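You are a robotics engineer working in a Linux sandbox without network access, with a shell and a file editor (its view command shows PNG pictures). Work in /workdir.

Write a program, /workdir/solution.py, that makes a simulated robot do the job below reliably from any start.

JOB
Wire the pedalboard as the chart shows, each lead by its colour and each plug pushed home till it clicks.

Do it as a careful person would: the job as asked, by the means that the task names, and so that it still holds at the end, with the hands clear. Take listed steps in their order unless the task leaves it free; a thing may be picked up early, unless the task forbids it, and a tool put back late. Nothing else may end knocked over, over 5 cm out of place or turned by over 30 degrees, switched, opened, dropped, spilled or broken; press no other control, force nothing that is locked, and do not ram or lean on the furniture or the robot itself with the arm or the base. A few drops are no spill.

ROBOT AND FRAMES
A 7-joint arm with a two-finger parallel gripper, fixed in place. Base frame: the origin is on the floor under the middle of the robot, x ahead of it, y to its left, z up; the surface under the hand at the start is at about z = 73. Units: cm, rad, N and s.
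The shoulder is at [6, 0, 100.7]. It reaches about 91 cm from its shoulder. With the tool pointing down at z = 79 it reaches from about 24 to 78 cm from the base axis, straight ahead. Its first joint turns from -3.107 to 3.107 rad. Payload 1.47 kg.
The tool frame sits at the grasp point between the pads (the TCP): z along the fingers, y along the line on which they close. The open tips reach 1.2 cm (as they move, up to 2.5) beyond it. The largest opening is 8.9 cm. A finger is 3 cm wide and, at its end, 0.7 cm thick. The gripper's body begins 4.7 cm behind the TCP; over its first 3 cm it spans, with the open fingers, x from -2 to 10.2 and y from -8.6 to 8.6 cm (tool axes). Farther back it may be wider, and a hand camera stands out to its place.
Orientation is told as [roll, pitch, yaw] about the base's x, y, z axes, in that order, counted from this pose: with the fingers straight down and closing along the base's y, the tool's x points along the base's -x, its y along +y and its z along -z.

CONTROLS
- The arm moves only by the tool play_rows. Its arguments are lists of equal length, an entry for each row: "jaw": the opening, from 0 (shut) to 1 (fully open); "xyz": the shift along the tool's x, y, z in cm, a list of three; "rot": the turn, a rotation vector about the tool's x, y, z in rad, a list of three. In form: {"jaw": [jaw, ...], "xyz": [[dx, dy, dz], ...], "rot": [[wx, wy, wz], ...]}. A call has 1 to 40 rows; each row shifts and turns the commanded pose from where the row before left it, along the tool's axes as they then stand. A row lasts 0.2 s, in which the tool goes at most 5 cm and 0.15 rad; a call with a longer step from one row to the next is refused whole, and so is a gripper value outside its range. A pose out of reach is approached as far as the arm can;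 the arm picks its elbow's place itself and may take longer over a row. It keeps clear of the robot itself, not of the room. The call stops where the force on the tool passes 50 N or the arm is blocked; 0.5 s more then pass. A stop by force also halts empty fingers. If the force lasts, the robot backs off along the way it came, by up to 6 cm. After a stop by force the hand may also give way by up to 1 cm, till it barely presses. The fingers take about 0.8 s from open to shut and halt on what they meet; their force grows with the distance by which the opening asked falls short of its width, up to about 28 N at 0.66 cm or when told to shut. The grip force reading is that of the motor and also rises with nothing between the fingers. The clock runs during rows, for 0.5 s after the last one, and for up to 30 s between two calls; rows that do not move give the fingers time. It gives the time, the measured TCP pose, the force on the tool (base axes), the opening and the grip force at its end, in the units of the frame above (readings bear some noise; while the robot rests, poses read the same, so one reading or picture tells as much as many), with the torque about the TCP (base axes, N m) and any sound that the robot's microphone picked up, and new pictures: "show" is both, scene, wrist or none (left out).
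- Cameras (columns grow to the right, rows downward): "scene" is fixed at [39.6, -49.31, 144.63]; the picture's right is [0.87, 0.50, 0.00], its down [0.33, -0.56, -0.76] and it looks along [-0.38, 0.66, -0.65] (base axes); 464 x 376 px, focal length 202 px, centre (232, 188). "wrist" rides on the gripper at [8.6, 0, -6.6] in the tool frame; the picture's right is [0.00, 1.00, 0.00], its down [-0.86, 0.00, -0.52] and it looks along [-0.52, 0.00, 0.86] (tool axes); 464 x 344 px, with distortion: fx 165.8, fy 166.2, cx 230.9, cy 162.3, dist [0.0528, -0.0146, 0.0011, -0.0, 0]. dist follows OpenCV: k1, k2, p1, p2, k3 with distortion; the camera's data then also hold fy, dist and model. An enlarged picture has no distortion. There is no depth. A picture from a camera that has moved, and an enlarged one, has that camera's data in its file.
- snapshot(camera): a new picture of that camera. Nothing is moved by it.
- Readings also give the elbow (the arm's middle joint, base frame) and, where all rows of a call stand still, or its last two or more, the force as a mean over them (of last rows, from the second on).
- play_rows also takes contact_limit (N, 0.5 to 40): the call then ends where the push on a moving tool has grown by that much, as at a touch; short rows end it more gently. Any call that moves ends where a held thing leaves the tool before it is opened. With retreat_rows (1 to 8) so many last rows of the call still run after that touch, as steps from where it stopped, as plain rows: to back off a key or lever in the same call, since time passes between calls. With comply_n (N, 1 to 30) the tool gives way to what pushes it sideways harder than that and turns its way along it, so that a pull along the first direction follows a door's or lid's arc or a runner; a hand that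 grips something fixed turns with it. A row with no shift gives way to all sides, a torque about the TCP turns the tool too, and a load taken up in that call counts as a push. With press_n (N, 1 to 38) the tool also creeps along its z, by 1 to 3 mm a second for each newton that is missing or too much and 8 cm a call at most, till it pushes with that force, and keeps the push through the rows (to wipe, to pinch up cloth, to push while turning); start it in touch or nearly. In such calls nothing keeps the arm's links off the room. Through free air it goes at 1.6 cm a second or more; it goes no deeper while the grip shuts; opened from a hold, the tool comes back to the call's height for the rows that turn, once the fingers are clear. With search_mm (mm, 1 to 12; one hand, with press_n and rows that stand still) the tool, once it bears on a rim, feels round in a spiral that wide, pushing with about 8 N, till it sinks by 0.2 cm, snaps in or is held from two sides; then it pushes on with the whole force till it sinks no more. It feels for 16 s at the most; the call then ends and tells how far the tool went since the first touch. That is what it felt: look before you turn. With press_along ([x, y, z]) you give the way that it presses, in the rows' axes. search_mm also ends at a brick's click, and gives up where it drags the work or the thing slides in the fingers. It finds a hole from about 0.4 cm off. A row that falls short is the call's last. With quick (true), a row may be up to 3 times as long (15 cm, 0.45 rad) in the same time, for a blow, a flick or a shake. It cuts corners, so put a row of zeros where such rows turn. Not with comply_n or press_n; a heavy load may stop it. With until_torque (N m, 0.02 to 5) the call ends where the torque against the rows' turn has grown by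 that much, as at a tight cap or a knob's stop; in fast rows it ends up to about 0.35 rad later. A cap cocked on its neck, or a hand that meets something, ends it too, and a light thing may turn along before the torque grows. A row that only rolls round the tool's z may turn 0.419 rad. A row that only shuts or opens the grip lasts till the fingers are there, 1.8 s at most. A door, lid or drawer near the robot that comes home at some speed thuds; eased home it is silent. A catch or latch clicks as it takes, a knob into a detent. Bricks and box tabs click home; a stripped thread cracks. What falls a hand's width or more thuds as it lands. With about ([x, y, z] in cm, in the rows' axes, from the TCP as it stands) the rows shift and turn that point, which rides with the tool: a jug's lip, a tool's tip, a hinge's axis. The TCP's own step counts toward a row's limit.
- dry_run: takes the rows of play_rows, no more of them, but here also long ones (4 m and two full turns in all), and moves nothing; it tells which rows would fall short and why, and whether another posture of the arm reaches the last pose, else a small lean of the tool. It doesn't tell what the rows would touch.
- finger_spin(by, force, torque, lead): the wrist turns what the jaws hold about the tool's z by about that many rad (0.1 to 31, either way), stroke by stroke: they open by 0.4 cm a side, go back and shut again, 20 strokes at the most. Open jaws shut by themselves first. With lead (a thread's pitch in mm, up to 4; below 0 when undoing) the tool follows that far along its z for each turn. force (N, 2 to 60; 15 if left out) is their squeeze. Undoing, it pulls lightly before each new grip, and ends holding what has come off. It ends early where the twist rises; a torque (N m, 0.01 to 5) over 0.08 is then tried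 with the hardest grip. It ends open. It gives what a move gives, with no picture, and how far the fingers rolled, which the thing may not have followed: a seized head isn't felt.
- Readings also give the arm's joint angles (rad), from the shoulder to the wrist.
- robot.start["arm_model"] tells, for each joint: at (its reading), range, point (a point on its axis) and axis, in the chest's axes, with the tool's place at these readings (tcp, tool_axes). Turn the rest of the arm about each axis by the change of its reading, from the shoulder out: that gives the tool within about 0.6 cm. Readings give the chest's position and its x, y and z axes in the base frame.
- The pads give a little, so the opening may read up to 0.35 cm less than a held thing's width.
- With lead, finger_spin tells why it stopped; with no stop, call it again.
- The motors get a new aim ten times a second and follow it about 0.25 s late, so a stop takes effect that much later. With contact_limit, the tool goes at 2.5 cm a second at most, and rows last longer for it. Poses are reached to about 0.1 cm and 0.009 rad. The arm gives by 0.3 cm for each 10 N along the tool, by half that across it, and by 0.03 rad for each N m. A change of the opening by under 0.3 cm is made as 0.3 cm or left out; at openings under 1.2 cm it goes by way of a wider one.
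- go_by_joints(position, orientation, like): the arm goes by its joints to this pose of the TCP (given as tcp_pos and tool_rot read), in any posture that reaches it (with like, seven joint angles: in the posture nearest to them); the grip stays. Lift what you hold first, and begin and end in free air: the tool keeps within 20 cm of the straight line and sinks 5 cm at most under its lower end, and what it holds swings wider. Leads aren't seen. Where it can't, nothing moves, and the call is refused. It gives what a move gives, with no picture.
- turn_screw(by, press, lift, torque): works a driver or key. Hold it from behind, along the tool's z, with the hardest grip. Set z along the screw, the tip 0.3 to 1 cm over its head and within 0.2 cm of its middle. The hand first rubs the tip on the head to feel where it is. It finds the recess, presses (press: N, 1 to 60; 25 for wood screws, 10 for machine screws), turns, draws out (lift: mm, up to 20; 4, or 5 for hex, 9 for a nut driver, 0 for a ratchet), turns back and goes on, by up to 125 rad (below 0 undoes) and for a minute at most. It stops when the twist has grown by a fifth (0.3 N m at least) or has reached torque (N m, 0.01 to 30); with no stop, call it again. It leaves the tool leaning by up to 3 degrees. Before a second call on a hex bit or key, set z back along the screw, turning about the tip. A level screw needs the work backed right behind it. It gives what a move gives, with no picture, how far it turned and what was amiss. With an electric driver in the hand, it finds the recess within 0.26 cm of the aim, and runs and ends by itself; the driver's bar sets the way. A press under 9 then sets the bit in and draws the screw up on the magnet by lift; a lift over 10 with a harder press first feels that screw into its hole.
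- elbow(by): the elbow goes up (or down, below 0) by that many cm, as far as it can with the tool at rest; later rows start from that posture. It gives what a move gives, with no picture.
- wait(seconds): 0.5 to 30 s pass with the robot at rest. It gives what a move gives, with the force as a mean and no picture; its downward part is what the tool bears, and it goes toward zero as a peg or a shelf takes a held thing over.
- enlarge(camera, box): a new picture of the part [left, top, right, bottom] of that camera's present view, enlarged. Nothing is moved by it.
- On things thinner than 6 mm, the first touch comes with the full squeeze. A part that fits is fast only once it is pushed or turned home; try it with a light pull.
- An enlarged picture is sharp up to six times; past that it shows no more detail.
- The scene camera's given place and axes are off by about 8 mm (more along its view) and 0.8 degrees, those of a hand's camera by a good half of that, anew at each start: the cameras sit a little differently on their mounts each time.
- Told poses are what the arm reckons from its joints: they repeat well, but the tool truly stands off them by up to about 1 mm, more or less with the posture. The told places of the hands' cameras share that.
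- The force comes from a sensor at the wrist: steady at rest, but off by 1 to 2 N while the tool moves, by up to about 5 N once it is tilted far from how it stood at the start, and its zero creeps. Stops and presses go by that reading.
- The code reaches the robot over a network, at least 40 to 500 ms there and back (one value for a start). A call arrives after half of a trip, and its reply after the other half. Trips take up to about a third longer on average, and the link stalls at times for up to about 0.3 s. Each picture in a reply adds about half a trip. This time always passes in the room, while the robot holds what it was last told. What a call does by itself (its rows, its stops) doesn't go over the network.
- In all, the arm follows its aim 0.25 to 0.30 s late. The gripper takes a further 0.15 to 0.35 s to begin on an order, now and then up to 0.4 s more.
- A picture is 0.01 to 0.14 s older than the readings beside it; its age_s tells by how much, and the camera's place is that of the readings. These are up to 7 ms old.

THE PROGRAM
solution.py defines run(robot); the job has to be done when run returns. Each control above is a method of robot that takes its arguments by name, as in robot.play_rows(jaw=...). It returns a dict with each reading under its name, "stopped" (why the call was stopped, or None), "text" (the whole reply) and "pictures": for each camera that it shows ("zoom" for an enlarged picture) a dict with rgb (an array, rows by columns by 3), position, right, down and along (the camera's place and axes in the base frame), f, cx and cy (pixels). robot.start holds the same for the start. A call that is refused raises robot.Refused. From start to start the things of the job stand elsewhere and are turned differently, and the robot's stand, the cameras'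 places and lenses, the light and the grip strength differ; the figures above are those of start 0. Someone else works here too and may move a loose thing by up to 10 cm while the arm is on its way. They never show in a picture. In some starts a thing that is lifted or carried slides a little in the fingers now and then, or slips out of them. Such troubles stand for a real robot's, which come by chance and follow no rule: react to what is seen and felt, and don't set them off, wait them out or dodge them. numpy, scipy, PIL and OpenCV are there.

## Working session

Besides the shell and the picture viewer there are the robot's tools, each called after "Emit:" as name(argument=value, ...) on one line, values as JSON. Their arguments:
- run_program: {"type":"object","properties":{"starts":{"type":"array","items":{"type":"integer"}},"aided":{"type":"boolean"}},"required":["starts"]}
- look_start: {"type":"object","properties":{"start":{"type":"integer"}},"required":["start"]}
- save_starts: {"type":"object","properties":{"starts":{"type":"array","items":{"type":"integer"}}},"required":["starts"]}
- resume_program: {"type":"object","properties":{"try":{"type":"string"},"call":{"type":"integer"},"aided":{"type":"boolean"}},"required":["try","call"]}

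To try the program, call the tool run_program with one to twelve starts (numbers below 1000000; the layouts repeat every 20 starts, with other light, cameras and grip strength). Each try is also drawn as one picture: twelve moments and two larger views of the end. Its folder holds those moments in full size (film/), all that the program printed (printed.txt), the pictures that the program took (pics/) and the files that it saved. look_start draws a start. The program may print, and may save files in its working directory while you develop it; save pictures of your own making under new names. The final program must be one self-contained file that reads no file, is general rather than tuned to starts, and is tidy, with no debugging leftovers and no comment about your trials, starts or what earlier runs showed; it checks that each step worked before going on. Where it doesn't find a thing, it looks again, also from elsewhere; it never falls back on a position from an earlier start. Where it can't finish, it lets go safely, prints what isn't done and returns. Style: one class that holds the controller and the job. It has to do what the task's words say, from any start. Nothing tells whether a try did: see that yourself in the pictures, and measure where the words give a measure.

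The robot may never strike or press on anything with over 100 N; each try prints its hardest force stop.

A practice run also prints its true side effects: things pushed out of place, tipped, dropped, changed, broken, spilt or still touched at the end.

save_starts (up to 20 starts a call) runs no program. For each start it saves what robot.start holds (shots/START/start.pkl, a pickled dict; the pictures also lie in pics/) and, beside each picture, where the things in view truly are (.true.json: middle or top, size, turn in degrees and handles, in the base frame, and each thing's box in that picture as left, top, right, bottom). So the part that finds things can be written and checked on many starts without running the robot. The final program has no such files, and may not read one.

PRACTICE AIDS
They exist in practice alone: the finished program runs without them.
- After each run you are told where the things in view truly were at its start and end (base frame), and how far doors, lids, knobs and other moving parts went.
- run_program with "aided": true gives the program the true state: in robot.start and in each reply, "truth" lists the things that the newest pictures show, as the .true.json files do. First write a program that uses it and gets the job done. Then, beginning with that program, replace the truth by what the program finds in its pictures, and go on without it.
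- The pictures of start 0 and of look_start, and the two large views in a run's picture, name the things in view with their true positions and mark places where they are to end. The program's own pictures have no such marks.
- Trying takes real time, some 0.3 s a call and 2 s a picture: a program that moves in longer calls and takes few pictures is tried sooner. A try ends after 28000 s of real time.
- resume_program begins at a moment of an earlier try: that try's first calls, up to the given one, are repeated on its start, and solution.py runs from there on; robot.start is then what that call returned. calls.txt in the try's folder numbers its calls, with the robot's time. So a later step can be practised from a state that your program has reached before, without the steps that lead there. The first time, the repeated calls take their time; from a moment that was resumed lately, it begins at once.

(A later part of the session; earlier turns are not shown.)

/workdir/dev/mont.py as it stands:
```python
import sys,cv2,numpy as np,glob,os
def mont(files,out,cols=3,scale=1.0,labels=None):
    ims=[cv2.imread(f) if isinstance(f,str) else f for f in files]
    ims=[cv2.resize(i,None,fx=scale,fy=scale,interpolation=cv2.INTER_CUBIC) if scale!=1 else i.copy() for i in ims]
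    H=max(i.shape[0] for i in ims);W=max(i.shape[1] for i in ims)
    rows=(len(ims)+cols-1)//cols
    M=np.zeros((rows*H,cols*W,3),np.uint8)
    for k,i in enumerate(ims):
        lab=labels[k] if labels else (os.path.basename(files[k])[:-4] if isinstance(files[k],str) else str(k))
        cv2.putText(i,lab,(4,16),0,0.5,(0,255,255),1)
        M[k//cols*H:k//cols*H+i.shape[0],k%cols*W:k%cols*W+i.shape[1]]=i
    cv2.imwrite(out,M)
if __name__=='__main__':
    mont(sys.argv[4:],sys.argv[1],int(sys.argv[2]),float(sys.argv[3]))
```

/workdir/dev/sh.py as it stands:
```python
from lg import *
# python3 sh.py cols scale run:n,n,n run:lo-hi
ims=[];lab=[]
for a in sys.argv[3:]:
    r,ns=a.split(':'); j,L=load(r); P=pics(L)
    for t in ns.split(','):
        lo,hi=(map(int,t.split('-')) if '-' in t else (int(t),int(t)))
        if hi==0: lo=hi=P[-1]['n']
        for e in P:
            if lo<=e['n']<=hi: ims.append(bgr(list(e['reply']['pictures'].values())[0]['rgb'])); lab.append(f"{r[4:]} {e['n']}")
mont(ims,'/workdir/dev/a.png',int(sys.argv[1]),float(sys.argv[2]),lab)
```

Emit:
run_program(starts=[100,101,102,103,104,105,106,107,108,109,110,111])

```text
start 100: the program ran to its end; ended at 652 s after 331 calls; force stops 0; side effects: none; picture: runs/013_start100/film.png
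truly, at the start (base frame, cm): red patch lead middle [20.8, 53.2, 74.3]; red jack plug middle [27.6, 43.8, 74.7], turned 125.0 degrees; red jack plug middle [30.3, 46.4, 74.7], turned 134.0 degrees; blue patch lead middle [62.3, 12.0, 74.3]; blue jack plug middle [53.8, 17.7, 74.7], turned 134.0 degrees; blue jack plug middle [56.5, 20.4, 74.7], turned 153.0 degrees; yellow power lead middle [13.5, 49.1, 74.2]; yellow power plug middle [18.7, 41.3, 74.5], turned 143.0 degrees; yellow power plug middle [21.3, 44.0, 74.5], turned 139.0 degrees; white power lead middle [37.5, 25.3, 74.2]; white power plug middle [29.5, 30.6, 74.5], turned 132.0 degrees; white power plug middle [32.2, 33.3, 74.5], turned 132.0 degrees; purple power lead middle [57.8, 5.2, 74.2]; purple power plug middle [48.6, 11.6, 74.5], turned 130.0 degrees; purple power plug middle [51.3, 14.3, 74.5], turned 139.0 degrees; pedalboard middle [51.6, 42.4, 78.4], turned -45.0 degrees
truly, at the end (base frame, cm): red patch lead middle [36.6, 34.4, 77.0]; red jack plug middle [37.5, 46.4, 78.8], turned 108.0 degrees; red jack plug middle [48.2, 35.7, 78.8], turned -44.0 degrees; blue patch lead middle [46.9, 24.2, 77.3]; blue jack plug middle [55.7, 28.3, 78.8], turned -155.0 degrees; blue jack plug middle [52.5, 31.5, 78.8], turned -45.0 degrees; yellow power lead middle [32.1, 39.5, 77.2]; yellow power plug middle [34.9, 48.1, 78.8], turned 118.0 degrees; yellow power plug middle [40.3, 42.8, 78.8], turned -44.0 degrees; white power lead middle [43.6, 31.8, 76.5]; white power plug middle [42.4, 40.6, 78.8], turned -94.0 degrees; white power plug middle [49.9, 33.2, 78.8], turned -45.0 degrees; purple power lead middle [45.1, 26.3, 77.3]; purple power plug middle [57.5, 25.7, 78.8], turned 171.0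 degrees; purple power plug middle [44.6, 38.5, 78.8], turned -44.0 degrees; pedalboard middle [51.6, 42.4, 78.4], turned -45.0 degrees
Done: all plugs have clicked home. [] retries 0 rocks 0

start 101: the program ran to its end; ended at 592 s after 364 calls; force stops 0; side effects: none; picture: runs/013_start101/film.png
truly, at the start (base frame, cm): red patch lead middle [9.3, 65.1, 74.3]; red jack plug middle [16.1, 55.7, 74.7], turned 118.0 degrees; red jack plug middle [18.7, 58.3, 74.7], turned 134.0 degrees; blue patch lead middle [50.7, 23.8, 74.3]; blue jack plug middle [42.2, 29.5, 74.7], turned 127.0 degrees; blue jack plug middle [44.9, 32.2, 74.7], turned 169.0 degrees; yellow power lead middle [2.0, 61.1, 74.2]; yellow power plug middle [7.1, 53.3, 74.5], turned 140.0 degrees; yellow power plug middle [9.8, 55.9, 74.5], turned 141.0 degrees; white power lead middle [25.9, 37.2, 74.2]; white power plug middle [17.9, 42.5, 74.5], turned 129.0 degrees; white power plug middle [20.6, 45.2, 74.5], turned 134.0 degrees; purple power lead middle [46.1, 17.0, 74.2]; purple power plug middle [37.0, 23.4, 74.5], turned 135.0 degrees; purple power plug middle [39.7, 26.1, 74.5], turned 135.0 degrees
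truly, at the end (base frame, cm): red patch lead middle [25.1, 46.3, 77.1]; red jack plug middle [26.0, 58.3, 78.8], turned 12.0 degrees; red jack plug middle [36.7, 47.6, 78.8], turned -45.0 degrees; blue patch lead middle [35.4, 35.6, 77.1]; blue jack plug middle [44.1, 40.0, 78.8], turned -89.0 degrees; blue jack plug middle [40.9, 43.3, 78.8], turned -45.0 degrees; yellow power lead middle [20.4, 51.4, 77.2]; yellow power plug middle [23.4, 60.0, 78.8], turned 63.0 degrees; yellow power plug middle [28.7, 54.7, 78.8], turned -45.0 degrees; white power lead middle [32.0, 43.6, 76.5]; white power plug middle [30.9, 52.5, 78.8], turned -115.0 degrees; white power plug middle [38.3, 45.1, 78.8], turned -45.0 degrees; purple power lead middle [33.4, 38.1, 77.7]; purple power plug middle [45.8, 37.6, 78.8], turned 154.0 degrees; purple power plug middle [33.0, 50.4, 78.8], turned -45.0 degrees; pedalboard middle [40.1, 54.3, 78.4], turned -45.0 degrees
Done: all plugs have clicked home. ['purple lead: the arm cannot bring the plug to'] retries 0 rocks 3

start 102: the program ran to its end; ended at 644 s after 336 calls; force stops 0; side effects: none; picture: runs/013_start102/film.png
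truly, at the start (base frame, cm): red patch lead middle [10.4, 56.7, 74.3]; red jack plug middle [17.3, 47.3, 74.7], turned 126.0 degrees; red jack plug middle [19.9, 50.0, 74.7], turned 135.0 degrees; blue patch lead middle [52.2, 15.7, 74.3]; blue jack plug middle [43.7, 21.4, 74.7], turned 134.0 degrees; blue jack plug middle [46.3, 24.1, 74.7], turned 153.0 degrees; yellow power lead middle [3.1, 52.5, 74.2]; yellow power plug middle [8.4, 44.8, 74.5], turned 144.0 degrees; yellow power plug middle [11.0, 47.5, 74.5], turned 139.0 degrees; white power lead middle [27.3, 28.9, 74.2]; white power plug middle [19.3, 34.1, 74.5], turned 132.0 degrees; white power plug middle [21.9, 36.8, 74.5], turned 132.0 degrees; purple power lead middle [47.7, 8.9, 74.2]; purple power plug middle [38.5, 15.2, 74.5], turned 131.0 degrees; purple power plug middle [41.2, 17.9, 74.5], turned 139.0 degrees; pedalboard middle [41.3, 46.0, 78.4], turned -44.0 degrees
truly, at the end (base frame, cm): red patch lead middle [26.4, 37.9, 77.1]; red jack plug middle [27.1, 50.0, 78.8], turned 87.0 degrees; red jack plug middle [38.0, 39.4, 78.8], turned -45.0 degrees; blue patch lead middle [36.7, 27.9, 77.3]; blue jack plug middle [45.5, 32.0, 78.8], turned -113.0 degrees; blue jack plug middle [42.3, 35.2, 78.8], turned -44.0 degrees; yellow power lead middle [21.8, 43.0, 77.2]; yellow power plug middle [24.6, 51.7, 78.8], turned 118.0 degrees; yellow power plug middle [30.0, 46.4, 78.8], turned -45.0 degrees; white power lead middle [33.3, 35.4, 76.5]; white power plug middle [32.1, 44.3, 78.8], turned -119.0 degrees; white power plug middle [39.7, 36.9, 78.8], turned -44.0 degrees; purple power lead middle [34.9, 29.9, 77.3]; purple power plug middle [47.2, 29.4, 78.8], turned 147.0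 degrees; purple power plug middle [34.3, 42.2, 78.8], turned -41.0 degrees; pedalboard middle [41.3, 46.1, 78.4], turned -44.0 degrees
Done: all plugs have clicked home. [] retries 0 rocks 1

start 103: the program ran to its end; ended at 592 s after 341 calls; force stops 0; side effects: none; picture: runs/013_start103/film.png
truly, at the start (base frame, cm): red patch lead middle [8.1, 66.3, 74.3]; red jack plug middle [15.0, 56.8, 74.7], turned 125.0 degrees; red jack plug middle [17.6, 59.5, 74.7], turned 134.0 degrees; blue patch lead middle [49.8, 25.2, 74.3]; blue jack plug middle [41.3, 30.8, 74.7], turned 134.0 degrees; blue jack plug middle [44.0, 33.5, 74.7], turned 153.0 degrees; yellow power lead middle [0.9, 62.2, 74.2]; yellow power plug middle [6.1, 54.4, 74.5], turned 143.0 degrees; yellow power plug middle [8.7, 57.1, 74.5], turned 139.0 degrees; white power lead middle [24.9, 38.4, 74.2]; white power plug middle [16.9, 43.7, 74.5], turned 132.0 degrees; white power plug middle [19.6, 46.4, 74.5], turned 132.0 degrees; purple power lead middle [45.2, 18.4, 74.2]; purple power plug middle [36.1, 24.7, 74.5], turned 130.0 degrees; purple power plug middle [38.8, 27.4, 74.5], turned 139.0 degrees; pedalboard middle [39.0, 55.5, 78.4], turned -45.0 degrees
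truly, at the end (base frame, cm): red patch lead middle [24.0, 47.5, 77.0]; red jack plug middle [24.9, 59.5, 78.8], turned 5.0 degrees; red jack plug middle [35.5, 48.8, 78.8], turned -45.0 degrees; blue patch lead middle [34.3, 37.4, 77.4]; blue jack plug middle [43.2, 41.4, 78.8], turned 166.0 degrees; blue jack plug middle [39.9, 44.6, 78.8], turned -44.0 degrees; yellow power lead middle [19.4, 52.6, 77.2]; yellow power plug middle [22.3, 61.2, 78.8], turned 20.0 degrees; yellow power plug middle [27.7, 55.9, 78.8], turned -45.0 degrees; white power lead middle [30.7, 44.7, 76.7]; white power plug middle [29.8, 53.8, 78.8], turned -47.0 degrees; white power plug middle [37.3, 46.3, 78.8], turned -44.0 degrees; purple power lead middle [32.5, 39.4, 77.4]; purple power plug middle [44.9, 38.9, 78.8], turned -130.0 degrees; purple power plug middle [31.9, 51.7, 78.8], turned -44.0 degrees; pedalboard middle [39.0, 55.5, 78.4], turned -45.0 degrees
Done: all plugs have clicked home. [] retries 0 rocks 0

start 104: the program ran to its end; ended at 652 s after 338 calls; force stops 0; side effects: none; picture: runs/013_start104/film.png
truly, at the start (base frame, cm): red patch lead middle [47.4, 38.8, 74.3]; red jack plug middle [45.5, 27.3, 74.7], turned 80.0 degrees; red jack plug middle [49.3, 27.3, 74.7], turned 89.0 degrees; blue patch lead middle [47.5, -19.7, 74.3]; blue jack plug middle [45.6, -9.7, 74.7], turned 89.0 degrees; blue jack plug middle [49.4, -9.7, 74.7], turned 108.0 degrees; yellow power lead middle [39.3, 41.0, 74.2]; yellow power plug middle [37.4, 31.9, 74.5], turned 98.0 degrees; yellow power plug middle [41.2, 31.9, 74.5], turned 94.0 degrees; white power lead middle [39.4, 7.2, 74.2]; white power plug middle [37.5, 16.6, 74.5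], turned 87.0 degrees; white power plug middle [41.3, 16.6, 74.5], turned 87.0 degrees; purple power lead middle [39.5, -21.3, 74.2]; purple power plug middle [37.6, -10.4, 74.5], turned 85.0 degrees; purple power plug middle [41.4, -10.4, 74.5], turned 94.0 degrees; pedalboard middle [61.4, 9.3, 78.4], turned -90.0 degrees
truly, at the end (base frame, cm): red patch lead middle [45.3, 14.3, 77.0]; red jack plug middle [54.4, 22.2, 78.8], turned -52.0 degrees; red jack plug middle [54.4, 7.0, 78.8], turned -90.0 degrees; blue patch lead middle [45.3, -0.2, 77.4]; blue jack plug middle [54.4, -3.6, 78.8], turned -109.0 degrees; blue jack plug middle [54.4, 1.0, 78.8], turned -90.0 degrees; yellow power lead middle [45.6, 21.1, 77.2]; yellow power plug middle [53.7, 25.2, 78.8], turned -90.0 degrees; yellow power plug middle [53.7, 17.6, 78.8], turned -90.0 degrees; white power lead middle [48.3, 7.5, 76.4]; white power plug middle [53.8, 14.6, 78.8], turned -131.0 degrees; white power plug middle [53.8, 4.0, 78.8], turned -89.0 degrees; purple power lead middle [45.4, 2.6, 77.3]; purple power plug middle [53.8, -6.6, 78.8], turned -116.0 degrees; purple power plug middle [53.8, 11.6, 78.8], turned -89.0 degrees; pedalboard middle [61.5, 9.3, 78.4], turned -90.0 degrees
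Done: all plugs have clicked home. [] retries 0 rocks 0

start 105: the program ran to its end; ended at 736 s after 371 calls; force stops 0; side effects: none; picture: runs/013_start105/film.png
truly, at the start (base frame, cm): red patch lead middle [10.3, 64.4, 74.3]; red jack plug middle [17.1, 54.9, 74.7], turned 125.0 degrees; red jack plug middle [19.8, 57.6, 74.7], turned 134.0 degrees; blue patch lead middle [51.7, 23.0, 74.3]; blue jack plug middle [43.2, 28.7, 74.7], turned 134.0 degrees; blue jack plug middle [45.9, 31.4, 74.7], turned 152.0 degrees; yellow power lead middle [3.0, 60.3, 74.2]; white power lead middle [26.9, 36.4, 74.2]; purple power lead middle [47.1, 16.3, 74.2]; purple power plug middle [38.0, 22.6, 74.5], turned 130.0 degrees; purple power plug middle [40.7, 25.3, 74.5], turned 138.0 degrees; pedalboard middle [41.1, 53.4, 78.4], turned -45.0 degrees; grey job board middle [41.1, 53.4, 73.5], turned -45.0 degrees; wiring chart middle [52.7, 65.1, 87.3], turned -45.0 degrees
truly, at the end (base frame, cm): red patch lead middle [26.1, 45.4, 77.1]; red jack plug middle [26.9, 57.5, 78.8], turned 50.0 degrees; red jack plug middle [37.7, 46.8, 78.8], turned -45.0 degrees; blue patch lead middle [36.3, 35.5, 77.3]; blue jack plug middle [45.2, 39.3, 78.8], turned -74.0 degrees; blue jack plug middle [42.0, 42.6, 78.8], turned -45.0 degrees; yellow power lead middle [21.5, 50.7, 77.2]; yellow power plug middle [24.5, 59.3, 78.8], turned 74.0 degrees; yellow power plug middle [29.8, 53.9, 78.8], turned -47.0 degrees; white power lead middle [33.2, 42.9, 76.4]; white power plug middle [31.9, 51.7, 78.8], turned -98.0 degrees; white power plug middle [39.4, 44.3, 78.8], turned -45.0 degrees; purple power lead middle [34.5, 37.4, 77.3];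 purple power plug middle [46.9, 36.8, 78.8], turned -162.0 degrees; purple power plug middle [34.1, 49.6, 78.8], turned -45.0 degrees; pedalboard middle [41.2, 53.5, 78.4], turned -45.0 degrees
Done: all plugs have clicked home. ['purple lead: the arm cannot bring the plug to'] retries 1 rocks 0

start 106: the program ran to its end; ended at 584 s after 335 calls; force stops 0; side effects: none; picture: runs/013_start106/film.png
truly, at the start (base frame, cm): red patch lead middle [16.4, 65.1, 74.3]; red jack plug middle [23.1, 55.7, 74.7], turned 118.0 degrees; red jack plug middle [25.8, 58.3, 74.7], turned 134.0 degrees; blue patch lead middle [57.7, 23.8, 74.3]; blue jack plug middle [49.3, 29.5, 74.7], turned 127.0 degrees; blue jack plug middle [52.0, 32.2, 74.7], turned 169.0 degrees; yellow power lead middle [9.0, 61.1, 74.2]; yellow power plug middle [14.2, 53.3, 74.5], turned 140.0 degrees; yellow power plug middle [16.9, 55.9, 74.5], turned 141.0 degrees; white power lead middle [33.0, 37.2, 74.2]; white power plug middle [25.0, 42.5, 74.5], turned 129.0 degrees; white power plug middle [27.7, 45.2, 74.5], turned 134.0 degrees; purple power lead middle [53.2, 17.0, 74.2]; purple power plug middle [44.1, 23.4, 74.5], turned 135.0 degrees; purple power plug middle [46.8, 26.1, 74.5], turned 135.0 degrees; pedalboard middle [47.1, 54.2, 78.4], turned -45.0 degrees
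truly, at the end (base frame, cm): red patch lead middle [32.1, 46.2, 77.2]; red jack plug middle [32.9, 58.2, 78.8], turned 19.0 degrees; red jack plug middle [43.7, 47.6, 78.8], turned -45.0 degrees; blue patch lead middle [42.3, 36.0, 77.3]; blue jack plug middle [51.2, 40.1, 78.8], turned -104.0 degrees; blue jack plug middle [48.0, 43.3, 78.8], turned -45.0 degrees; yellow power lead middle [27.5, 51.4, 77.3]; yellow power plug middle [30.4, 60.0, 78.8], turned 121.0 degrees; yellow power plug middle [35.8, 54.6, 78.8], turned -46.0 degrees; white power lead middle [38.8, 43.4, 77.0]; white power plug middle [37.9, 52.5, 78.8], turned -163.0 degrees; white power plug middle [45.4, 45.0, 78.8], turned -40.0 degrees; purple power lead middle [40.5, 38.1, 77.4]; purple power plug middle [52.9, 37.5, 78.8], turned -70.0 degrees; purple power plug middle [40.0, 50.4, 78.8], turned -42.0 degrees; pedalboard middle [47.1, 54.2, 78.4], turned -45.0 degrees
Done: all plugs have clicked home. [] retries 0 rocks 0

start 107: the program ran to its end; ended at 561 s after 332 calls; force stops 0; side effects: none; picture: runs/013_start107/film.png
truly, at the start (base frame, cm): red patch lead middle [16.4, 72.2, 74.3]; red jack plug middle [23.1, 62.7, 74.7], turned 118.0 degrees; red jack plug middle [25.8, 65.4, 74.7], turned 134.0 degrees; blue patch lead middle [57.7, 30.9, 74.3]; blue jack plug middle [49.3, 36.6, 74.7], turned 127.0 degrees; blue jack plug middle [52.0, 39.2, 74.7], turned 169.0 degrees; yellow power lead middle [9.0, 68.1, 74.2]; yellow power plug middle [14.2, 60.3, 74.5], turned 140.0 degrees; yellow power plug middle [16.9, 63.0, 74.5], turned 141.0 degrees; white power lead middle [33.0, 44.3, 74.2]; white power plug middle [25.0, 49.6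, 74.5], turned 129.0 degrees; white power plug middle [27.7, 52.2, 74.5], turned 134.0 degrees; purple power lead middle [53.2, 24.1, 74.2]; purple power plug middle [44.1, 30.5, 74.5], turned 135.0 degrees; purple power plug middle [46.8, 33.1, 74.5], turned 135.0 degrees
truly, at the end (base frame, cm): red patch lead middle [32.1, 53.3, 77.1]; red jack plug middle [33.0, 65.4, 78.8], turned 42.0 degrees; red jack plug middle [43.7, 54.6, 78.8], turned -45.0 degrees; blue patch lead middle [42.6, 42.6, 77.1]; blue jack plug middle [51.2, 47.1, 78.8], turned -139.0 degrees; blue jack plug middle [48.0, 50.4, 78.8], turned -45.0 degrees; yellow power lead middle [27.5, 58.5, 77.2]; yellow power plug middle [30.4, 67.1, 78.8], turned 130.0 degrees; yellow power plug middle [35.8, 61.7, 78.8], turned -45.0 degrees; white power lead middle [39.1, 50.7, 76.5]; white power plug middle [37.9, 59.6, 78.8], turned -81.0 degrees; white power plug middle [45.4, 52.1, 78.8], turned -45.0 degrees; purple power lead middle [40.5, 45.1, 77.7]; purple power plug middle [52.9, 44.6, 78.8], turned -146.0 degrees; purple power plug middle [40.1, 57.4, 78.8], turned -44.0 degrees; pedalboard middle [47.1, 61.3, 78.4], turned -45.0 degrees
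Done: all plugs have clicked home. [] retries 0 rocks 0

start 108: the program ran to its end; ended at 6434 s after 3082 calls; force stops 0; side effects: none; picture: runs/013_start108/film.png
truly, at the start (base frame, cm): red patch lead middle [47.6, 39.5, 74.3]; red jack plug middle [45.7, 28.0, 74.7], turned 73.0 degrees; red jack plug middle [49.5, 28.0, 74.7], turned 89.0 degrees; blue patch lead middle [47.6, -19.0, 74.3]; blue jack plug middle [45.7, -9.0, 74.7], turned 82.0 degrees; blue jack plug middle [49.5, -9.0, 74.7], turned 124.0 degrees; yellow power lead middle [39.6, 41.8, 74.2]; yellow power plug middle [37.7, 32.6, 74.5], turned 95.0 degrees; yellow power plug middle [41.5, 32.6, 74.5], turned 96.0 degrees; white power lead middle [39.6, 8.0, 74.2]; white power plug middle [37.7, 17.4, 74.5], turned 84.0 degrees; white power plug middle [41.5, 17.4, 74.5], turned 89.0 degrees; purple power lead middle [39.6, -20.5, 74.2]; purple power plug middle [37.7, -9.6, 74.5], turned 90.0 degrees; purple power plug middle [41.5, -9.6, 74.5], turned 90.0 degrees; pedalboard middle [61.6, 10.0, 78.4], turned -90.0 degrees
truly, at the end (base frame, cm): red patch lead middle [45.8, 14.9, 77.4]; red jack plug middle [54.6, 22.9, 78.8], turned 78.0 degrees; red jack plug middle [54.6, 7.8, 78.8], turned -91.0 degrees; blue patch lead middle [45.5, 0.7, 77.4]; blue jack plug middle [54.6, -2.8, 78.8], turned -127.0 degrees; blue jack plug middle [54.6, 1.8, 78.8], turned -90.0 degrees; yellow power lead middle [46.8, 22.9, 76.9]; yellow power plug middle [54.0, 18.4, 78.9], turned 166.0 degrees; yellow power plug middle [54.0, 26.0, 78.8], turned -18.0 degrees; white power lead middle [43.5, 15.6, 76.2]; white power plug middle [54.0, 15.4, 78.8],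 turned -109.0 degrees; white power plug middle [43.4, 21.7, 74.6], turned 32.0 degrees; purple power lead middle [36.8, -8.9, 74.3]; purple power plug middle [43.1, -2.8, 74.6], turned -17.0 degrees; purple power plug middle [48.2, -10.4, 74.5], turned -97.0 degrees; pedalboard middle [61.7, 10.1, 78.4], turned -90.0 degrees
 it had b', 'white lead: the socket was not where it had b', 'white lead: the socket was not where it had b', 'white lead: the socket was not where it had b', 'white lead: the socket was not where it had b', 'red lead: there is no room to grip the plug', 'red lead: there is no room to grip the plug', 'red lead: there is no room to grip the plug', 'red lead: there is no room to grip the plug', 'red lead: there is no room to grip the plug', 'red lead: there is no room to grip the plug', 'red lead: no free stretch of the cord was fou', 'red lead: there is no room to grip the plug', 'red lead: there is no room to grip the plug', 'purple lead: the socket was not where it had ', 'purple lead: the socket was not where it had ', 'purple lead: the socket was not where it had ', 'purple lead: the socket was not where it had ', 'purple lead: the socket was not where it had ', 'purple lead: the socket was not where it had ', 'purple lead: the socket was not where it had ', 'purple lead: the socket was not where it had ', 'purple lead: the socket was not where it had ', 'yellow lead: the plug is not where it was', 'yellow lead: no loose plug was found', 'yellow lead: something is in the way of the f', 'yellow lead: something is in the way of the f', 'yellow lead: something is in the way of the f', 'yellow lead: something is in the way of the f', 'yellow lead: something is in the way of the f', 'yellow lead: something is in the way of the f', 'yellow lead: something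 is in the way of the f', 'white lead: the socket was not where it had b', 'white lead: the socket was not where it had b', 'white lead: the socket was not where it had b', 'white lead: the socket was not where it had b', 'white lead: the socket was not where it had b', 'white lead: the socket was not where it had b', 'white lead: the socket was not where it had b', 'white lead: the socket was not where it had b', 'white lead: the socket was not where it had b', 'red lead: the plug has slid too far in the fi', 'red lead: the plug has slid too far in the fi', 'purple lead: the socket was not where it had ', 'purple lead: the socket was not where it had ', 'purple lead: the socket was not where it had ', 'purple lead: the socket was not where it had ', 'purple lead: the socket was not where it had ', 'purple lead: the socket was not where it had ', 'purple lead: the socket was not where it had ', 'purple lead: the socket was not where it had ', 'purple lead: the socket was not where it had '] retries 4 rocks 5

start 109: the program ran to its end; ended at 551 s after 340 calls; force stops 0; side effects: none; picture: runs/013_start109/film.png
truly, at the start (base frame, cm): red patch lead middle [12.8, 61.6, 74.3]; red jack plug middle [19.6, 52.1, 74.7], turned 118.0 degrees; red jack plug middle [22.3, 54.8, 74.7], turned 134.0 degrees; blue patch lead middle [54.2, 20.2, 74.3]; blue jack plug middle [45.8, 25.9, 74.7], turned 127.0 degrees; blue jack plug middle [48.4, 28.6, 74.7], turned 169.0 degrees; yellow power lead middle [5.5, 57.5, 74.2]; yellow power plug middle [10.7, 49.7, 74.5], turned 140.0 degrees; yellow power plug middle [13.3, 52.4, 74.5], turned 141.0 degrees; white power lead middle [29.4, 33.7, 74.2]; white power plug middle [21.4, 38.9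, 74.5], turned 129.0 degrees; white power plug middle [24.1, 41.6, 74.5], turned 134.0 degrees; purple power lead middle [49.6, 13.5, 74.2]; purple power plug middle [40.5, 19.9, 74.5], turned 135.0 degrees; purple power plug middle [43.2, 22.5, 74.5], turned 135.0 degrees; pedalboard middle [43.6, 50.6, 78.4], turned -45.0 degrees
truly, at the end (base frame, cm): red patch lead middle [28.5, 42.8, 77.0]; red jack plug middle [29.5, 54.8, 78.8], turned 122.0 degrees; red jack plug middle [40.2, 44.0, 78.8], turned -44.0 degrees; blue patch lead middle [38.8, 32.5, 77.4]; blue jack plug middle [47.7, 36.5, 78.8], turned -81.0 degrees; blue jack plug middle [44.5, 39.8, 78.8], turned -45.0 degrees; yellow power lead middle [24.0, 47.8, 77.2]; yellow power plug middle [26.9, 56.5, 78.8], turned -79.0 degrees; yellow power plug middle [32.3, 51.1, 78.8], turned -45.0 degrees; white power lead middle [35.6, 40.1, 76.4]; white power plug middle [34.4, 48.9, 78.8], turned -159.0 degrees; white power plug middle [41.9, 41.5, 78.8], turned -45.0 degrees; purple power lead middle [37.0, 34.6, 77.3]; purple power plug middle [49.4, 34.0, 78.8], turned -101.0 degrees; purple power plug middle [36.5, 46.8, 78.8], turned -44.0 degrees; pedalboard middle [43.6, 50.7, 78.4], turned -45.0 degrees
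Done: all plugs have clicked home. [] retries 0 rocks 0

start 110: the program ran to its end; ended at 544 s after 335 calls; force stops 0; side effects: none; picture: runs/013_start110/film.png
truly, at the start (base frame, cm): red patch lead middle [12.8, 54.5, 74.3]; red jack plug middle [19.6, 45.0, 74.7], turned 118.0 degrees; red jack plug middle [22.3, 47.7, 74.7], turned 134.0 degrees; blue patch lead middle [54.2, 13.2, 74.3]; blue jack plug middle [45.8, 18.9, 74.7], turned 127.0 degrees; blue jack plug middle [48.4, 21.6, 74.7], turned 169.0 degrees; yellow power lead middle [5.5, 50.4, 74.2]; yellow power plug middle [10.7, 42.7, 74.5], turned 140.0 degrees; yellow power plug middle [13.3, 45.3, 74.5], turned 141.0 degrees; white power lead middle [29.4, 26.6, 74.2]; white power plug middle [21.4, 31.9, 74.5], turned 129.0 degrees; white power plug middle [24.1, 34.6, 74.5], turned 134.0 degrees; purple power lead middle [49.6, 6.4, 74.2]; purple power plug middle [40.5, 12.8, 74.5], turned 135.0 degrees; purple power plug middle [43.2, 15.5, 74.5], turned 135.0 degrees; pedalboard middle [43.6, 43.6, 78.4], turned -45.0 degrees
truly, at the end (base frame, cm): red patch lead middle [28.6, 35.7, 77.1]; red jack plug middle [29.5, 47.7, 78.8], turned 75.0 degrees; red jack plug middle [40.2, 37.0, 78.8], turned -45.0 degrees; blue patch lead middle [38.8, 25.4, 77.3]; blue jack plug middle [47.7, 29.5, 78.8], turned -69.0 degrees; blue jack plug middle [44.4, 32.7, 78.8], turned -45.0 degrees; yellow power lead middle [24.1, 40.7, 77.2]; yellow power plug middle [26.9, 49.4, 78.8], turned -57.0 degrees; yellow power plug middle [32.3, 44.0, 78.8], turned -45.0 degrees; white power lead middle [35.5, 33.0, 76.5]; white power plug middle [34.4, 41.9,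 78.8], turned -103.0 degrees; white power plug middle [41.9, 34.4, 78.8], turned -45.0 degrees; purple power lead middle [37.0, 27.5, 77.3]; purple power plug middle [49.4, 26.9, 78.8], turned -177.0 degrees; purple power plug middle [36.5, 39.8, 78.8], turned -45.0 degrees; pedalboard middle [43.6, 43.6, 78.4], turned -45.0 degrees
Done: all plugs have clicked home. [] retries 0 rocks 0

start 111: the program ran to its end; ended at 598 s after 337 calls; force stops 0; side effects: none; picture: runs/013_start111/film.png
truly, at the start (base frame, cm): red patch lead middle [19.9, 61.6, 74.3]; red jack plug middle [26.7, 52.1, 74.7], turned 118.0 degrees; red jack plug middle [29.3, 54.8, 74.7], turned 134.0 degrees; blue patch lead middle [61.3, 20.2, 74.3]; blue jack plug middle [52.8, 25.9, 74.7], turned 127.0 degrees; blue jack plug middle [55.5, 28.6, 74.7], turned 169.0 degrees; yellow power lead middle [12.6, 57.5, 74.2]; yellow power plug middle [17.7, 49.7, 74.5], turned 140.0 degrees; yellow power plug middle [20.4, 52.4, 74.5], turned 141.0 degrees; white power lead middle [36.5, 33.7, 74.2]; white power plug middle [28.5, 38.9, 74.5], turned 129.0 degrees; white power plug middle [31.2, 41.6, 74.5], turned 134.0 degrees; purple power lead middle [56.7, 13.5, 74.2]; purple power plug middle [50.3, 22.5, 74.5], turned 135.0 degrees
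truly, at the end (base frame, cm): red patch lead middle [35.7, 42.8, 77.0]; red jack plug middle [36.6, 54.8, 78.8], turned 80.0 degrees; red jack plug middle [47.2, 44.0, 78.8], turned -45.0 degrees; blue patch lead middle [45.9, 32.4, 77.3]; blue jack plug middle [54.8, 36.6, 78.8], turned -98.0 degrees; blue jack plug middle [51.5, 39.7, 78.8], turned -45.0 degrees; yellow power lead middle [31.1, 47.8, 77.2]; yellow power plug middle [34.0, 56.5, 78.8], turned 73.0 degrees; yellow power plug middle [39.4, 51.1, 78.8], turned -45.0 degrees; white power lead middle [42.6, 40.1, 76.5]; white power plug middle [41.5, 48.9, 78.8], turned -82.0 degrees; white power plug middle [49.0, 41.5, 78.8], turned -45.0 degrees; purple power lead middle [44.1, 34.6, 77.3]; purple power plug middle [56.5, 34.0, 78.8], turned -140.0 degrees; purple power plug middle [43.6, 46.8, 78.8], turned -45.0 degrees; pedalboard middle [50.7, 50.7, 78.4], turned -45.0 degrees
Done: all plugs have clicked home. [] retries 0 rocks 1
```

```bash
cd /workdir/runs; head -90 013_start108/dev.txt | cut -c1-200
```

```text
[25 t=35] board True [54.92 10.13 78.83] 0.0002 [-0.245, -0.798, 0.21, -0.009, -0.002, -0.003]
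[35 t=64] survey y[-13.5  22.7]h-1.6 y[-17.3  22.7]h-1.6 r[-5.4 19.1]h-1.6 r[-9.3 19.1]h-1.6 w[-13.5   7.2]h1.6 w[-17.3   7.4]h1.6 p[-13.5 -19.7]h1.6 p[-17.2 -19.7]h1.6 b[ -9.3 -20.2]h1.6 b[ -5.4 -20.
[42 t=85] fit white [-17.24   7.31] h1.58 s0.91 | dz-0.00 p-0.03 s0.91 err -
[46 t=91]   take roll 0.0 gap 1.39 open 1.08 [-0.02  0.01  0.06] j7 2.108 stretch 0.12
[52 t=106]   carry 4 roll 0.0 dry 1 open 1.08 q [-1.6  1.8  2.8]
[53 t=106]   slide -0.24 up -1.5 truth err -
[53 t=106]   ring 0.50 [-0.01  0.03  0.  ]
[59 t=114]   push 4 True 0.0 0.31 [-0.09 -0.11 -0.02] [-8.  -2.4  0.7] max 14.5
[70 t=138] fit white [-12.2   10.06] h2.14 s0.93 | dz0.00 p-0.03 s0.94 err -
[74 t=144]   take roll 0.0 gap 0.21 open 1.08 [-0.01 -0.02 -0.  ] j7 1.501 stretch 0.08
[81 t=161]   carry 7 roll 0.0 dry 1 open 1.08 q [ 1.2 -1.1  2.8]
[82 t=161]   slide -0.24 up -1.4 truth err -
[82 t=161]   ring 0.36 [ 0.05 -0.02  0.  ]
[82 t=161]   put back
[106 t=215] survey y[-17.3  22.8]h-1.6 y[-13.5  22.8]h-1.6 r[-9.3 19.1]h-1.6 r[-5.5 19.1]h-1.6 w[-11.5   9.7]h2.3 p[-13.5 -19.7]h1.6 p[-17.3 -19.7]h1.6 b[ -9.3 -20.1]h1.6 b[ -5.5 -20.2]h1.6
white lead: the socket was not where it had been
[112 t=234] fit white [-11.68   9.93] h2.27 s0.86 | dz0.15 p0.08 s0.95 err -
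[116 t=241]   take roll -0.12 gap 0.29 open 1.03 [ 0.04 -0.02  0.01] j7 1.258 stretch -0.12
[123 t=257]   carry 7 roll 0.0 dry 1 open 1.08 q [ 1.2 -1.1  2.8]
[124 t=257]   slide -0.03 up -1.4 truth err -
[124 t=257]   ring 0.42 [-0.    0.01  0.  ]
[124 t=257]   put back
[148 t=310] survey y[-17.3  22.7]h-1.6 y[-13.5  22.7]h-1.6 r[-5.5 19.1]h-1.6 r[-9.3 19.1]h-1.6 w[-11.5   9.6]h2.3 p[-13.5 -19.7]h1.6 p[-17.3 -19.7]h1.6 b[ -9.3 -20.2]h1.6 b[ -5.5 -20.2]h1.6
white lead: the socket was not where it had been
[154 t=330] fit white [-11.62   9.91] h2.33 s0.78 | dz0.50 p0.40 s0.85 err -
[158 t=336]   take roll -0.12 gap 0.25 open 1.08 [-0.    0.01  0.07] j7 1.178 stretch -0.12
[165 t=353]   carry 7 roll 0.0 dry 1 open 1.08 q [ 1.2 -1.1  2.8]
[166 t=353]   slide 0.25 up -6.8 truth err -
[166 t=353]   ring 0.32 [0.01 0.   0.  ]
[166 t=353]   put back
[190 t=406] survey y[-13.5  22.7]h-1.6 y[-17.2  22.8]h-1.6 r[-9.3 19.1]h-1.6 r[-5.5 19.1]h-1.6 w[-11.1   9.4]h2.3 p[-13.5 -19.8]h1.6 p[-17.3 -19.7]h1.6 b[ -5.5 -20.1]h1.6 b[ -9.3 -20.2]h1.6
white lead: the socket was not where it had been
[196 t=426] fit white [-11.27   9.75] h2.31 s0.76 | dz0.34 p0.28 s0.95 err -
[200 t=433]   take roll 0.0 gap 1.32 open 1.03 [0.04 0.02 0.07] j7 1.897 stretch 0.09
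[207 t=450]   carry 7 roll 0.0 dry 1 open 1.08 q [ 1.2 -1.1  2.8]
[208 t=450]   slide -0.28 up -2.0 truth err -
[208 t=450]   ring 0.44 [0.05 0.04 0.  ]
[208 t=450]   put back
[232 t=503] survey y[-17.3  22.7]h-1.6 y[-13.5  22.7]h-1.6 r[-5.5 19.1]h-1.6 r[-9.3 19.1]h-1.6 w[-11.4   9.8]h2.3 p[-13.5 -19.6]h1.6 p[-17.3 -19.8]h1.6 b[ -5.5 -20.1]h1.6 b[ -9.3 -20.1]h1.6
white lead: the socket was not where it had been
[238 t=522] fit white [-11.57  10.05] h2.35 s0.76 | dz0.36 p0.28 s0.95 err -
[242 t=528]   take roll 0.0 gap 1.48 open 1.08 [-0.04  0.04  0.06] j7 1.918 stretch 0.08
[249 t=547]   carry 7 roll 0.0 dry 1 open 1.08 q [ 1.4 -1.4  2.6]
[250 t=547]   slide -0.24 up -2.1 truth err -
[250 t=547]   ring 0.37 [0.01 0.02 0.  ]
[250 t=547]   put back
[274 t=600] survey y[-13.5  22.7]h-1.6 y[-17.3  22.8]h-1.6 r[-5.5 19.1]h-1.6 r[-9.3 19.1]h-1.6 w[-11.7  10.2]h2.3 p[-13.5 -19.7]h1.6 p[-17.3 -19.8]h1.6 b[ -5.5 -20.1]h1.6 b[ -9.3 -20.1]h1.6
white lead: the socket was not where it had been
[280 t=618] fit white [-11.91  10.45] h2.34 s0.81 | dz0.20 p0.16 s0.95 err -
[284 t=625]   take roll 0.0 gap 0.66 open 1.08 [-0.02  0.    0.05] j7 1.642 stretch 0.08
[291 t=643]   carry 7 roll 0.0 dry 1 open 1.08 q [ 1.4 -1.4  2.6]
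[292 t=643]   slide -0.25 up -1.3 truth err -
[292 t=643]   ring 0.43 [0. 0. 0.]
[292 t=643]   put back
[316 t=696] survey y[-13.5  22.8]h-1.6 y[-17.3  22.7]h-1.6 r[-5.5 19.1]h-1.6 r[-9.3 19.1]h-1.6 w[-11.8  10.3]h2.3 p[-13.5 -19.7]h1.6 p[-17.3 -19.7]h1.6 b[ -9.3 -20.1]h1.6 b[ -5.5 -20.2]h1.6
white lead: the socket was not where it had been
[322 t=715] fit white [-11.95  10.55] h2.35 s0.77 | dz0.25 p0.17 s0.95 err -
[326 t=722]   take roll 0.0 gap 0.71 open 1.08 [0.02 0.04 0.05] j7 1.653 stretch 0.02
[333 t=740]   carry 7 roll 0.0 dry 1 open 1.08 q [ 1.4 -1.4  2.6]
[334 t=740]   slide -0.24 up -0.4 truth err -
[334 t=740]   ring 0.39 [-0.    0.02  0.  ]
[334 t=740]   put back
[358 t=793] survey y[-17.3  22.7]h-1.6 y[-13.5  22.7]h-1.6 r[-5.5 19.1]h-1.6 r[-9.3 19.1]h-1.6 w[-12.   10.6]h2.3 p[-13.5 -19.8]h1.6 p[-17.3 -19.7]h1.6 b[ -5.5 -20.1]h1.6 b[ -9.3 -20.2]h1.6
white lead: the socket was not where it had been
[364 t=813] fit white [-12.19  10.81] h2.39 s0.78 | dz0.25 p0.14 s0.95 err -
[368 t=819]   take roll 0.0 gap 0.60 open 1.08 [0.03 0.01 0.05] j7 1.58 stretch -0.03
[375 t=838]   carry 7 roll 0.0 dry 1 open 1.08 q [ 1.4 -1.4  2.6]
[376 t=838]   slide -0.21 up -0.4 truth err -
[376 t=838]   ring 0.50 [-0.02  0.03  0.  ]
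[376 t=838]   put back
[400 t=891] survey y[-13.5  22.7]h-1.6 y[-17.3  22.7]h-1.6 r[-5.5 19.1]h-1.6 r[-9.3 19.1]h-1.6 w[-12.2  10.8]h2.4 p[-13.5 -19.8]h1.6 p[-17.3 -19.7]h1.6 b[ -9.3 -20.1]h1.6 b[ -5.5 -20.2]h1.6
white lead: the socket was not where it had been
[405 t=907] fit red [-9.25 19.05] h-1.57 s0.93 | dz0.18 p-0.01 s0.97 err -
[409 t=913]   take roll 0.0 gap 1.22 open 1.36 [ 0.02 -0.05  0.02] j7 -1.049 stretch 0.10
[415 t=925]   carry 2 roll 0.0 dry 1 open 1.36 q [ 0.6 -0.2 -2.7]
[416 t=925]   slide 0.39 up -8.2 truth err -
red lead: the plug has slid too far in the fingers
[416 t=925]   put back
red lead: there is no room to grip the plug
[435 t=965] fit red [-6.6  18.84] h-0.14 s0.64 | dz0.26 p0.08 s0.66 err -
[435 t=965]   take roll -0.06 gap -0.57 open 2.11 [0.04 0.31 7.01] j7 -2.368 
red lead: there is no room to grip the plug
[444 t=974]   cord near [-10.56  19.42  -4.13] None
red lead: no free stretch of the cord was found
[450 t=986] fit red [-6.61 18.82] h-0.14 s0.63 | dz0.17 p-0.01 s0.64 err -
[450 t=986]   take roll -0.12 gap -0.53 open 2.11 [0.05 0.22 6.89] j7 -2.368 
red lead: there is no room to grip the plug
red lead: there is no room to grip the plug
[462 t=1004]   cord near [-10.59  19.5   -4.13] None
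red lead: no free stretch of the cord was found
```

```bash
cd /workdir/runs; for s in 101 105 102 111; do echo == $s; grep -nE -B3 -A3 "lead:|rock|False" 013_start$s/dev.txt | cut -c1-170; done
```

```text
== 101
44-[242 t=403]   push 10 True 0.0 0.33 [-0.06 -0.04  0.03] [-7.92 -0.44  3.1 ] max 13.6
45-[252 t=423] fit purple [-10.62 -20.2 ] h-0.20 s0.95 | dz0.06 p-0.04 s0.97 err -
46-[256 t=429]   take roll 0.0 gap 3.28 open 1.12 [-0.02  0.01  0.06] j7 -2.34 stretch 0.00
47:purple lead: the arm cannot bring the plug to its socket
48-[260 t=429]   put back
49-[274 t=448] fit purple [-10.53 -20.17] h-0.24 s0.95 | dz0.07 p-0.03 s0.97 err -
50-[278 t=454]   take roll 0.0 gap 2.84 open 1.12 [ 0.01 -0.02  0.04] j7 -2.93 stretch -0.12
51-[285 t=472]   carry 5 roll 0.0 dry 1 open 1.12 q [ 0.7  0.4 -2.6]
52-[286 t=472]   slide -0.06 up 5.8 truth err -
53-[286 t=472]   ring 0.91 [ 0.04 -0.01  0.  ]
54:[292 t=482]   rock -0.09 [-0.97 -0.05  0.11] [-18.73  -3.21  10.3 ] -> [-15.41  -2.29   7.9 ] False
55:[294 t=486]   rock 0.11 [-0.93 -0.01  0.01] [-20.29  -3.64   9.3 ] -> [-16.82  -2.85   6.7 ] False
56:[296 t=491]   rock 0.31 [-0.84 -0.01 -0.12] [-21.28  -3.92   8.  ] -> [-10.32  -1.71   3.4 ] False
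57-[298 t=492]   push 5 True 0.0 0.72 [ 0.04 -0.04 -0.05] [-9.76 -1.85  4.7 ] max 23.1
58-[307 t=506] fit yellow [-17.4   22.67] h-1.58 s0.94 | dz0.02 p-0.01 s0.95 err -
59-[311 t=513]   take roll 0.0 gap 1.45 open 1.08 [-0.25 -0.12  0.16] j7 -0.592 stretch 0.00
== 105
29-[171 t=363]   carry 9 roll 0.0 dry 1 open 1.36 q [ 1.1 -0.4  3. ]
30-[172 t=363]   slide 0.10 up 1.6 truth err -
31-[172 t=363]   ring 0.93 [-0.  0.  0.]
32:[177 t=372]   push 9 False 0.0 -2.09 [-2.71  0.02  0.04] [-16.19   0.78   9.1 ] max 18.4
33-[179 t=374]   slide 0.05 up 0.1 truth err -
34-[179 t=374]   ring 0.94 [-0.01 -0.03  0.  ]
35-[190 t=391]   push 9 True 0.22 0.41 [-0.04  0.08 -0.18] [-8.84  2.76 -1.8 ] max 14.1
--
47-[250 t=510]   push 10 True 0.0 0.37 [0.02 0.09 0.04] [-7.85  1.63  3.  ] max 15.4
48-[260 t=533] fit purple [-10.59 -20.21] h-0.19 s0.93 | dz0.17 p-0.05 s0.97 err -
49-[264 t=540]   take roll 0.0 gap 3.33 open 1.12 [-0.02 -0.02  0.03] j7 -2.417 stretch -0.02
50:purple lead: the arm cannot bring the plug to its socket
51-[268 t=540]   put back
52-[285 t=570] fit purple [-10.5  -20.36] h-0.23 s0.92 | dz0.06 p-0.03 s0.93 err -
53-[289 t=578]   take roll 0.0 gap 2.81 open 1.12 [0.02 0.   0.  ] j7 -3.018 stretch -0.04
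== 102
47-[261 t=512]   carry 5 roll 0.0 dry 1 open 1.12 q [ 3.  -2.  -2.4]
48-[262 t=512]   slide 0.00 up 2.2 truth err -
49-[262 t=512]   ring 0.87 [-0.   -0.01  0.  ]
50:[270 t=526]   rock 0.43 [-0.29  0.01  0.1 ] [-18.99  -4.35   9.7 ] -> [-10.13  -2.24   4.2 ] True
51-[270 t=526]   push 5 True 0.0 0.43 [-0.29  0.01  0.1 ] [-18.71  -4.07   9.8 ] max 21.8
52-[280 t=543] fit yellow [-17.3   22.68] h-1.56 s0.95 | dz-0.03 p-0.02 s0.96 err -
53-[284 t=550]   take roll 0.0 gap 1.44 open 1.02 [ 0.01 -0.02  0.03] j7 -0.78 stretch 0.02
== 111
23-[140 t=264]   carry 6 roll 0.0 dry 1 open 1.44 q [ 0.6  0.2 -3. ]
24-[141 t=264]   slide -0.04 up 0.3 truth err -
25-[141 t=264]   ring 0.81 [0.06 0.02 0.  ]
26:[150 t=278]   rock -0.28 [-1.03  0.03 -0.03] [-18.17   0.45   5.1 ] -> [-11.74   0.96   1.4 ] False
27-[153 t=281]   push 6 True 0.0 0.55 [ 0.08  0.02 -0.12] [-7.85  0.76 -0.3 ] max 18.9
28-[163 t=302] fit blue [ -9.28 -20.09] h1.58 s0.93 | dz0.16 p0.01 s0.96 err -
29-[167 t=308]   take roll 0.0 gap 1.25 open 1.37 [-0.05  0.02  0.06] j7 1.251 stretch 0.05
```

```bash
cd /workdir/dev; cat lg.py; python3 sh.py 4 0.9 013_start108:53-53,82-82,124-124,166-166,416-416,45-46 013_start104:50-53; grep -h ring ../runs/013_start108/dev.txt | awk '{print $4}' | tr '\n' ' '; for s in 100 101 102 103 104 105 106 107 109 110 111; do echo; grep -h ' ring' ../runs/013_start$s/dev.txt | awk '{print $4}' | tr '\n' ' '; done
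```

```text
import pickle,sys,numpy as np,cv2,importlib
sys.path.insert(0,'/workdir/dev')
from mont import mont
import job as J
class Fake:
    def __init__(s,start): s.start=start
def load(run):
    D=pickle.load(open(f'/workdir/runs/{run}/log.pkl','rb')); j=J.PedalboardJob(Fake(D['start'])); return j,D['log']
def pics(L): return [e for e in L if e['reply'].get('pictures')]
def setup(j,e,final=None):
    s=final or e
    j.origin,j.yaw,j.mount=s['origin'],s['yaw'],s['mount']; j.tcp,j.axes=e['tcp'],e['axes']
    (name,p),=list(e['reply']['pictures'].items())[:1]
    return j.view(p,name!='scene')
def bgr(x): return np.clip(x,0,255).astype(np.uint8)[...,::-1] if x.ndim==3 else cv2.cvtColor(np.clip(x*255,0,255).astype(np.uint8),cv2.COLOR_GRAY2BGR)
def show(run,lo=0,hi=99999,cols=5,scale=0.8,out='/workdir/dev/a.png',want=None):
    j,L=load(run); P=[e for e in pics(L) if lo<=e['n']<=hi and (want is None or set(want)&set(e['stack']))]
    mont([bgr(list(e['reply']['pictures'].values())[0]['rgb']) for e in P],out,cols,scale,[f"{e['n']} {[s for s in e['stack'] if s not in ('enlarge','snapshot','<listcomp>')][0]}" for e in P])
if __name__=='__main__':
    a=sys.argv; show(a[1],int(a[2]) if len(a)>2 else 0,int(a[3]) if len(a)>3 else 99999,int(a[4]) if len(a)>4 else 5,float(a[5]) if len(a)>5 else 0.8,want=a[6].split(',') if len(a)>6 else None)
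0.50 0.36 0.42 0.32 0.44 0.37 0.43 0.39 0.50 0.73 0.72 0.39 0.45 0.49 0.44 0.48 0.49 0.45 0.45 0.42 0.60 0.37 0.48 0.39 0.40 0.31 0.39 0.43 0.34 0.36 0.44 0.45 0.43 0.45 0.43 0.47 0.44 0.42 0.41 0.36 0.34 0.38 0.35 0.39 0.37 0.50 0.39 0.43 0.89 0.85 0.70 0.70 0.65 0.67 0.41 0.45 0.43 0.42 0.48 0.47 0.46 0.46 0.42 0.52 
0.91 0.84 0.94 0.89 0.93 0.92 0.88 0.88 0.72 0.91 
0.86 0.83 0.94 0.87 0.92 0.87 0.86 0.91 0.91 0.90 
0.89 0.84 0.90 0.87 0.90 0.89 0.89 0.87 0.88 0.85 
0.89 0.83 0.92 0.88 0.92 0.87 0.89 0.91 0.93 0.90 
0.92 0.90 0.96 0.91 0.93 0.92 0.91 0.92 0.89 0.90 
0.89 0.89 0.96 0.91 0.93 0.94 0.92 0.81 0.91 0.79 0.93 
0.91 0.86 0.94 0.87 0.90 0.85 0.86 0.89 0.84 0.88 
0.93 0.89 0.97 0.93 0.93 0.93 0.92 0.91 0.93 0.91 
0.91 0.86 0.95 0.93 0.93 0.90 0.88 0.90 0.79 0.90 
0.83 0.66 0.87 0.87 0.87 0.83 0.78 0.84 0.77 0.83 
0.83 0.77 0.87 0.81 0.85 0.82 0.82 0.82 0.80 0.80 
```

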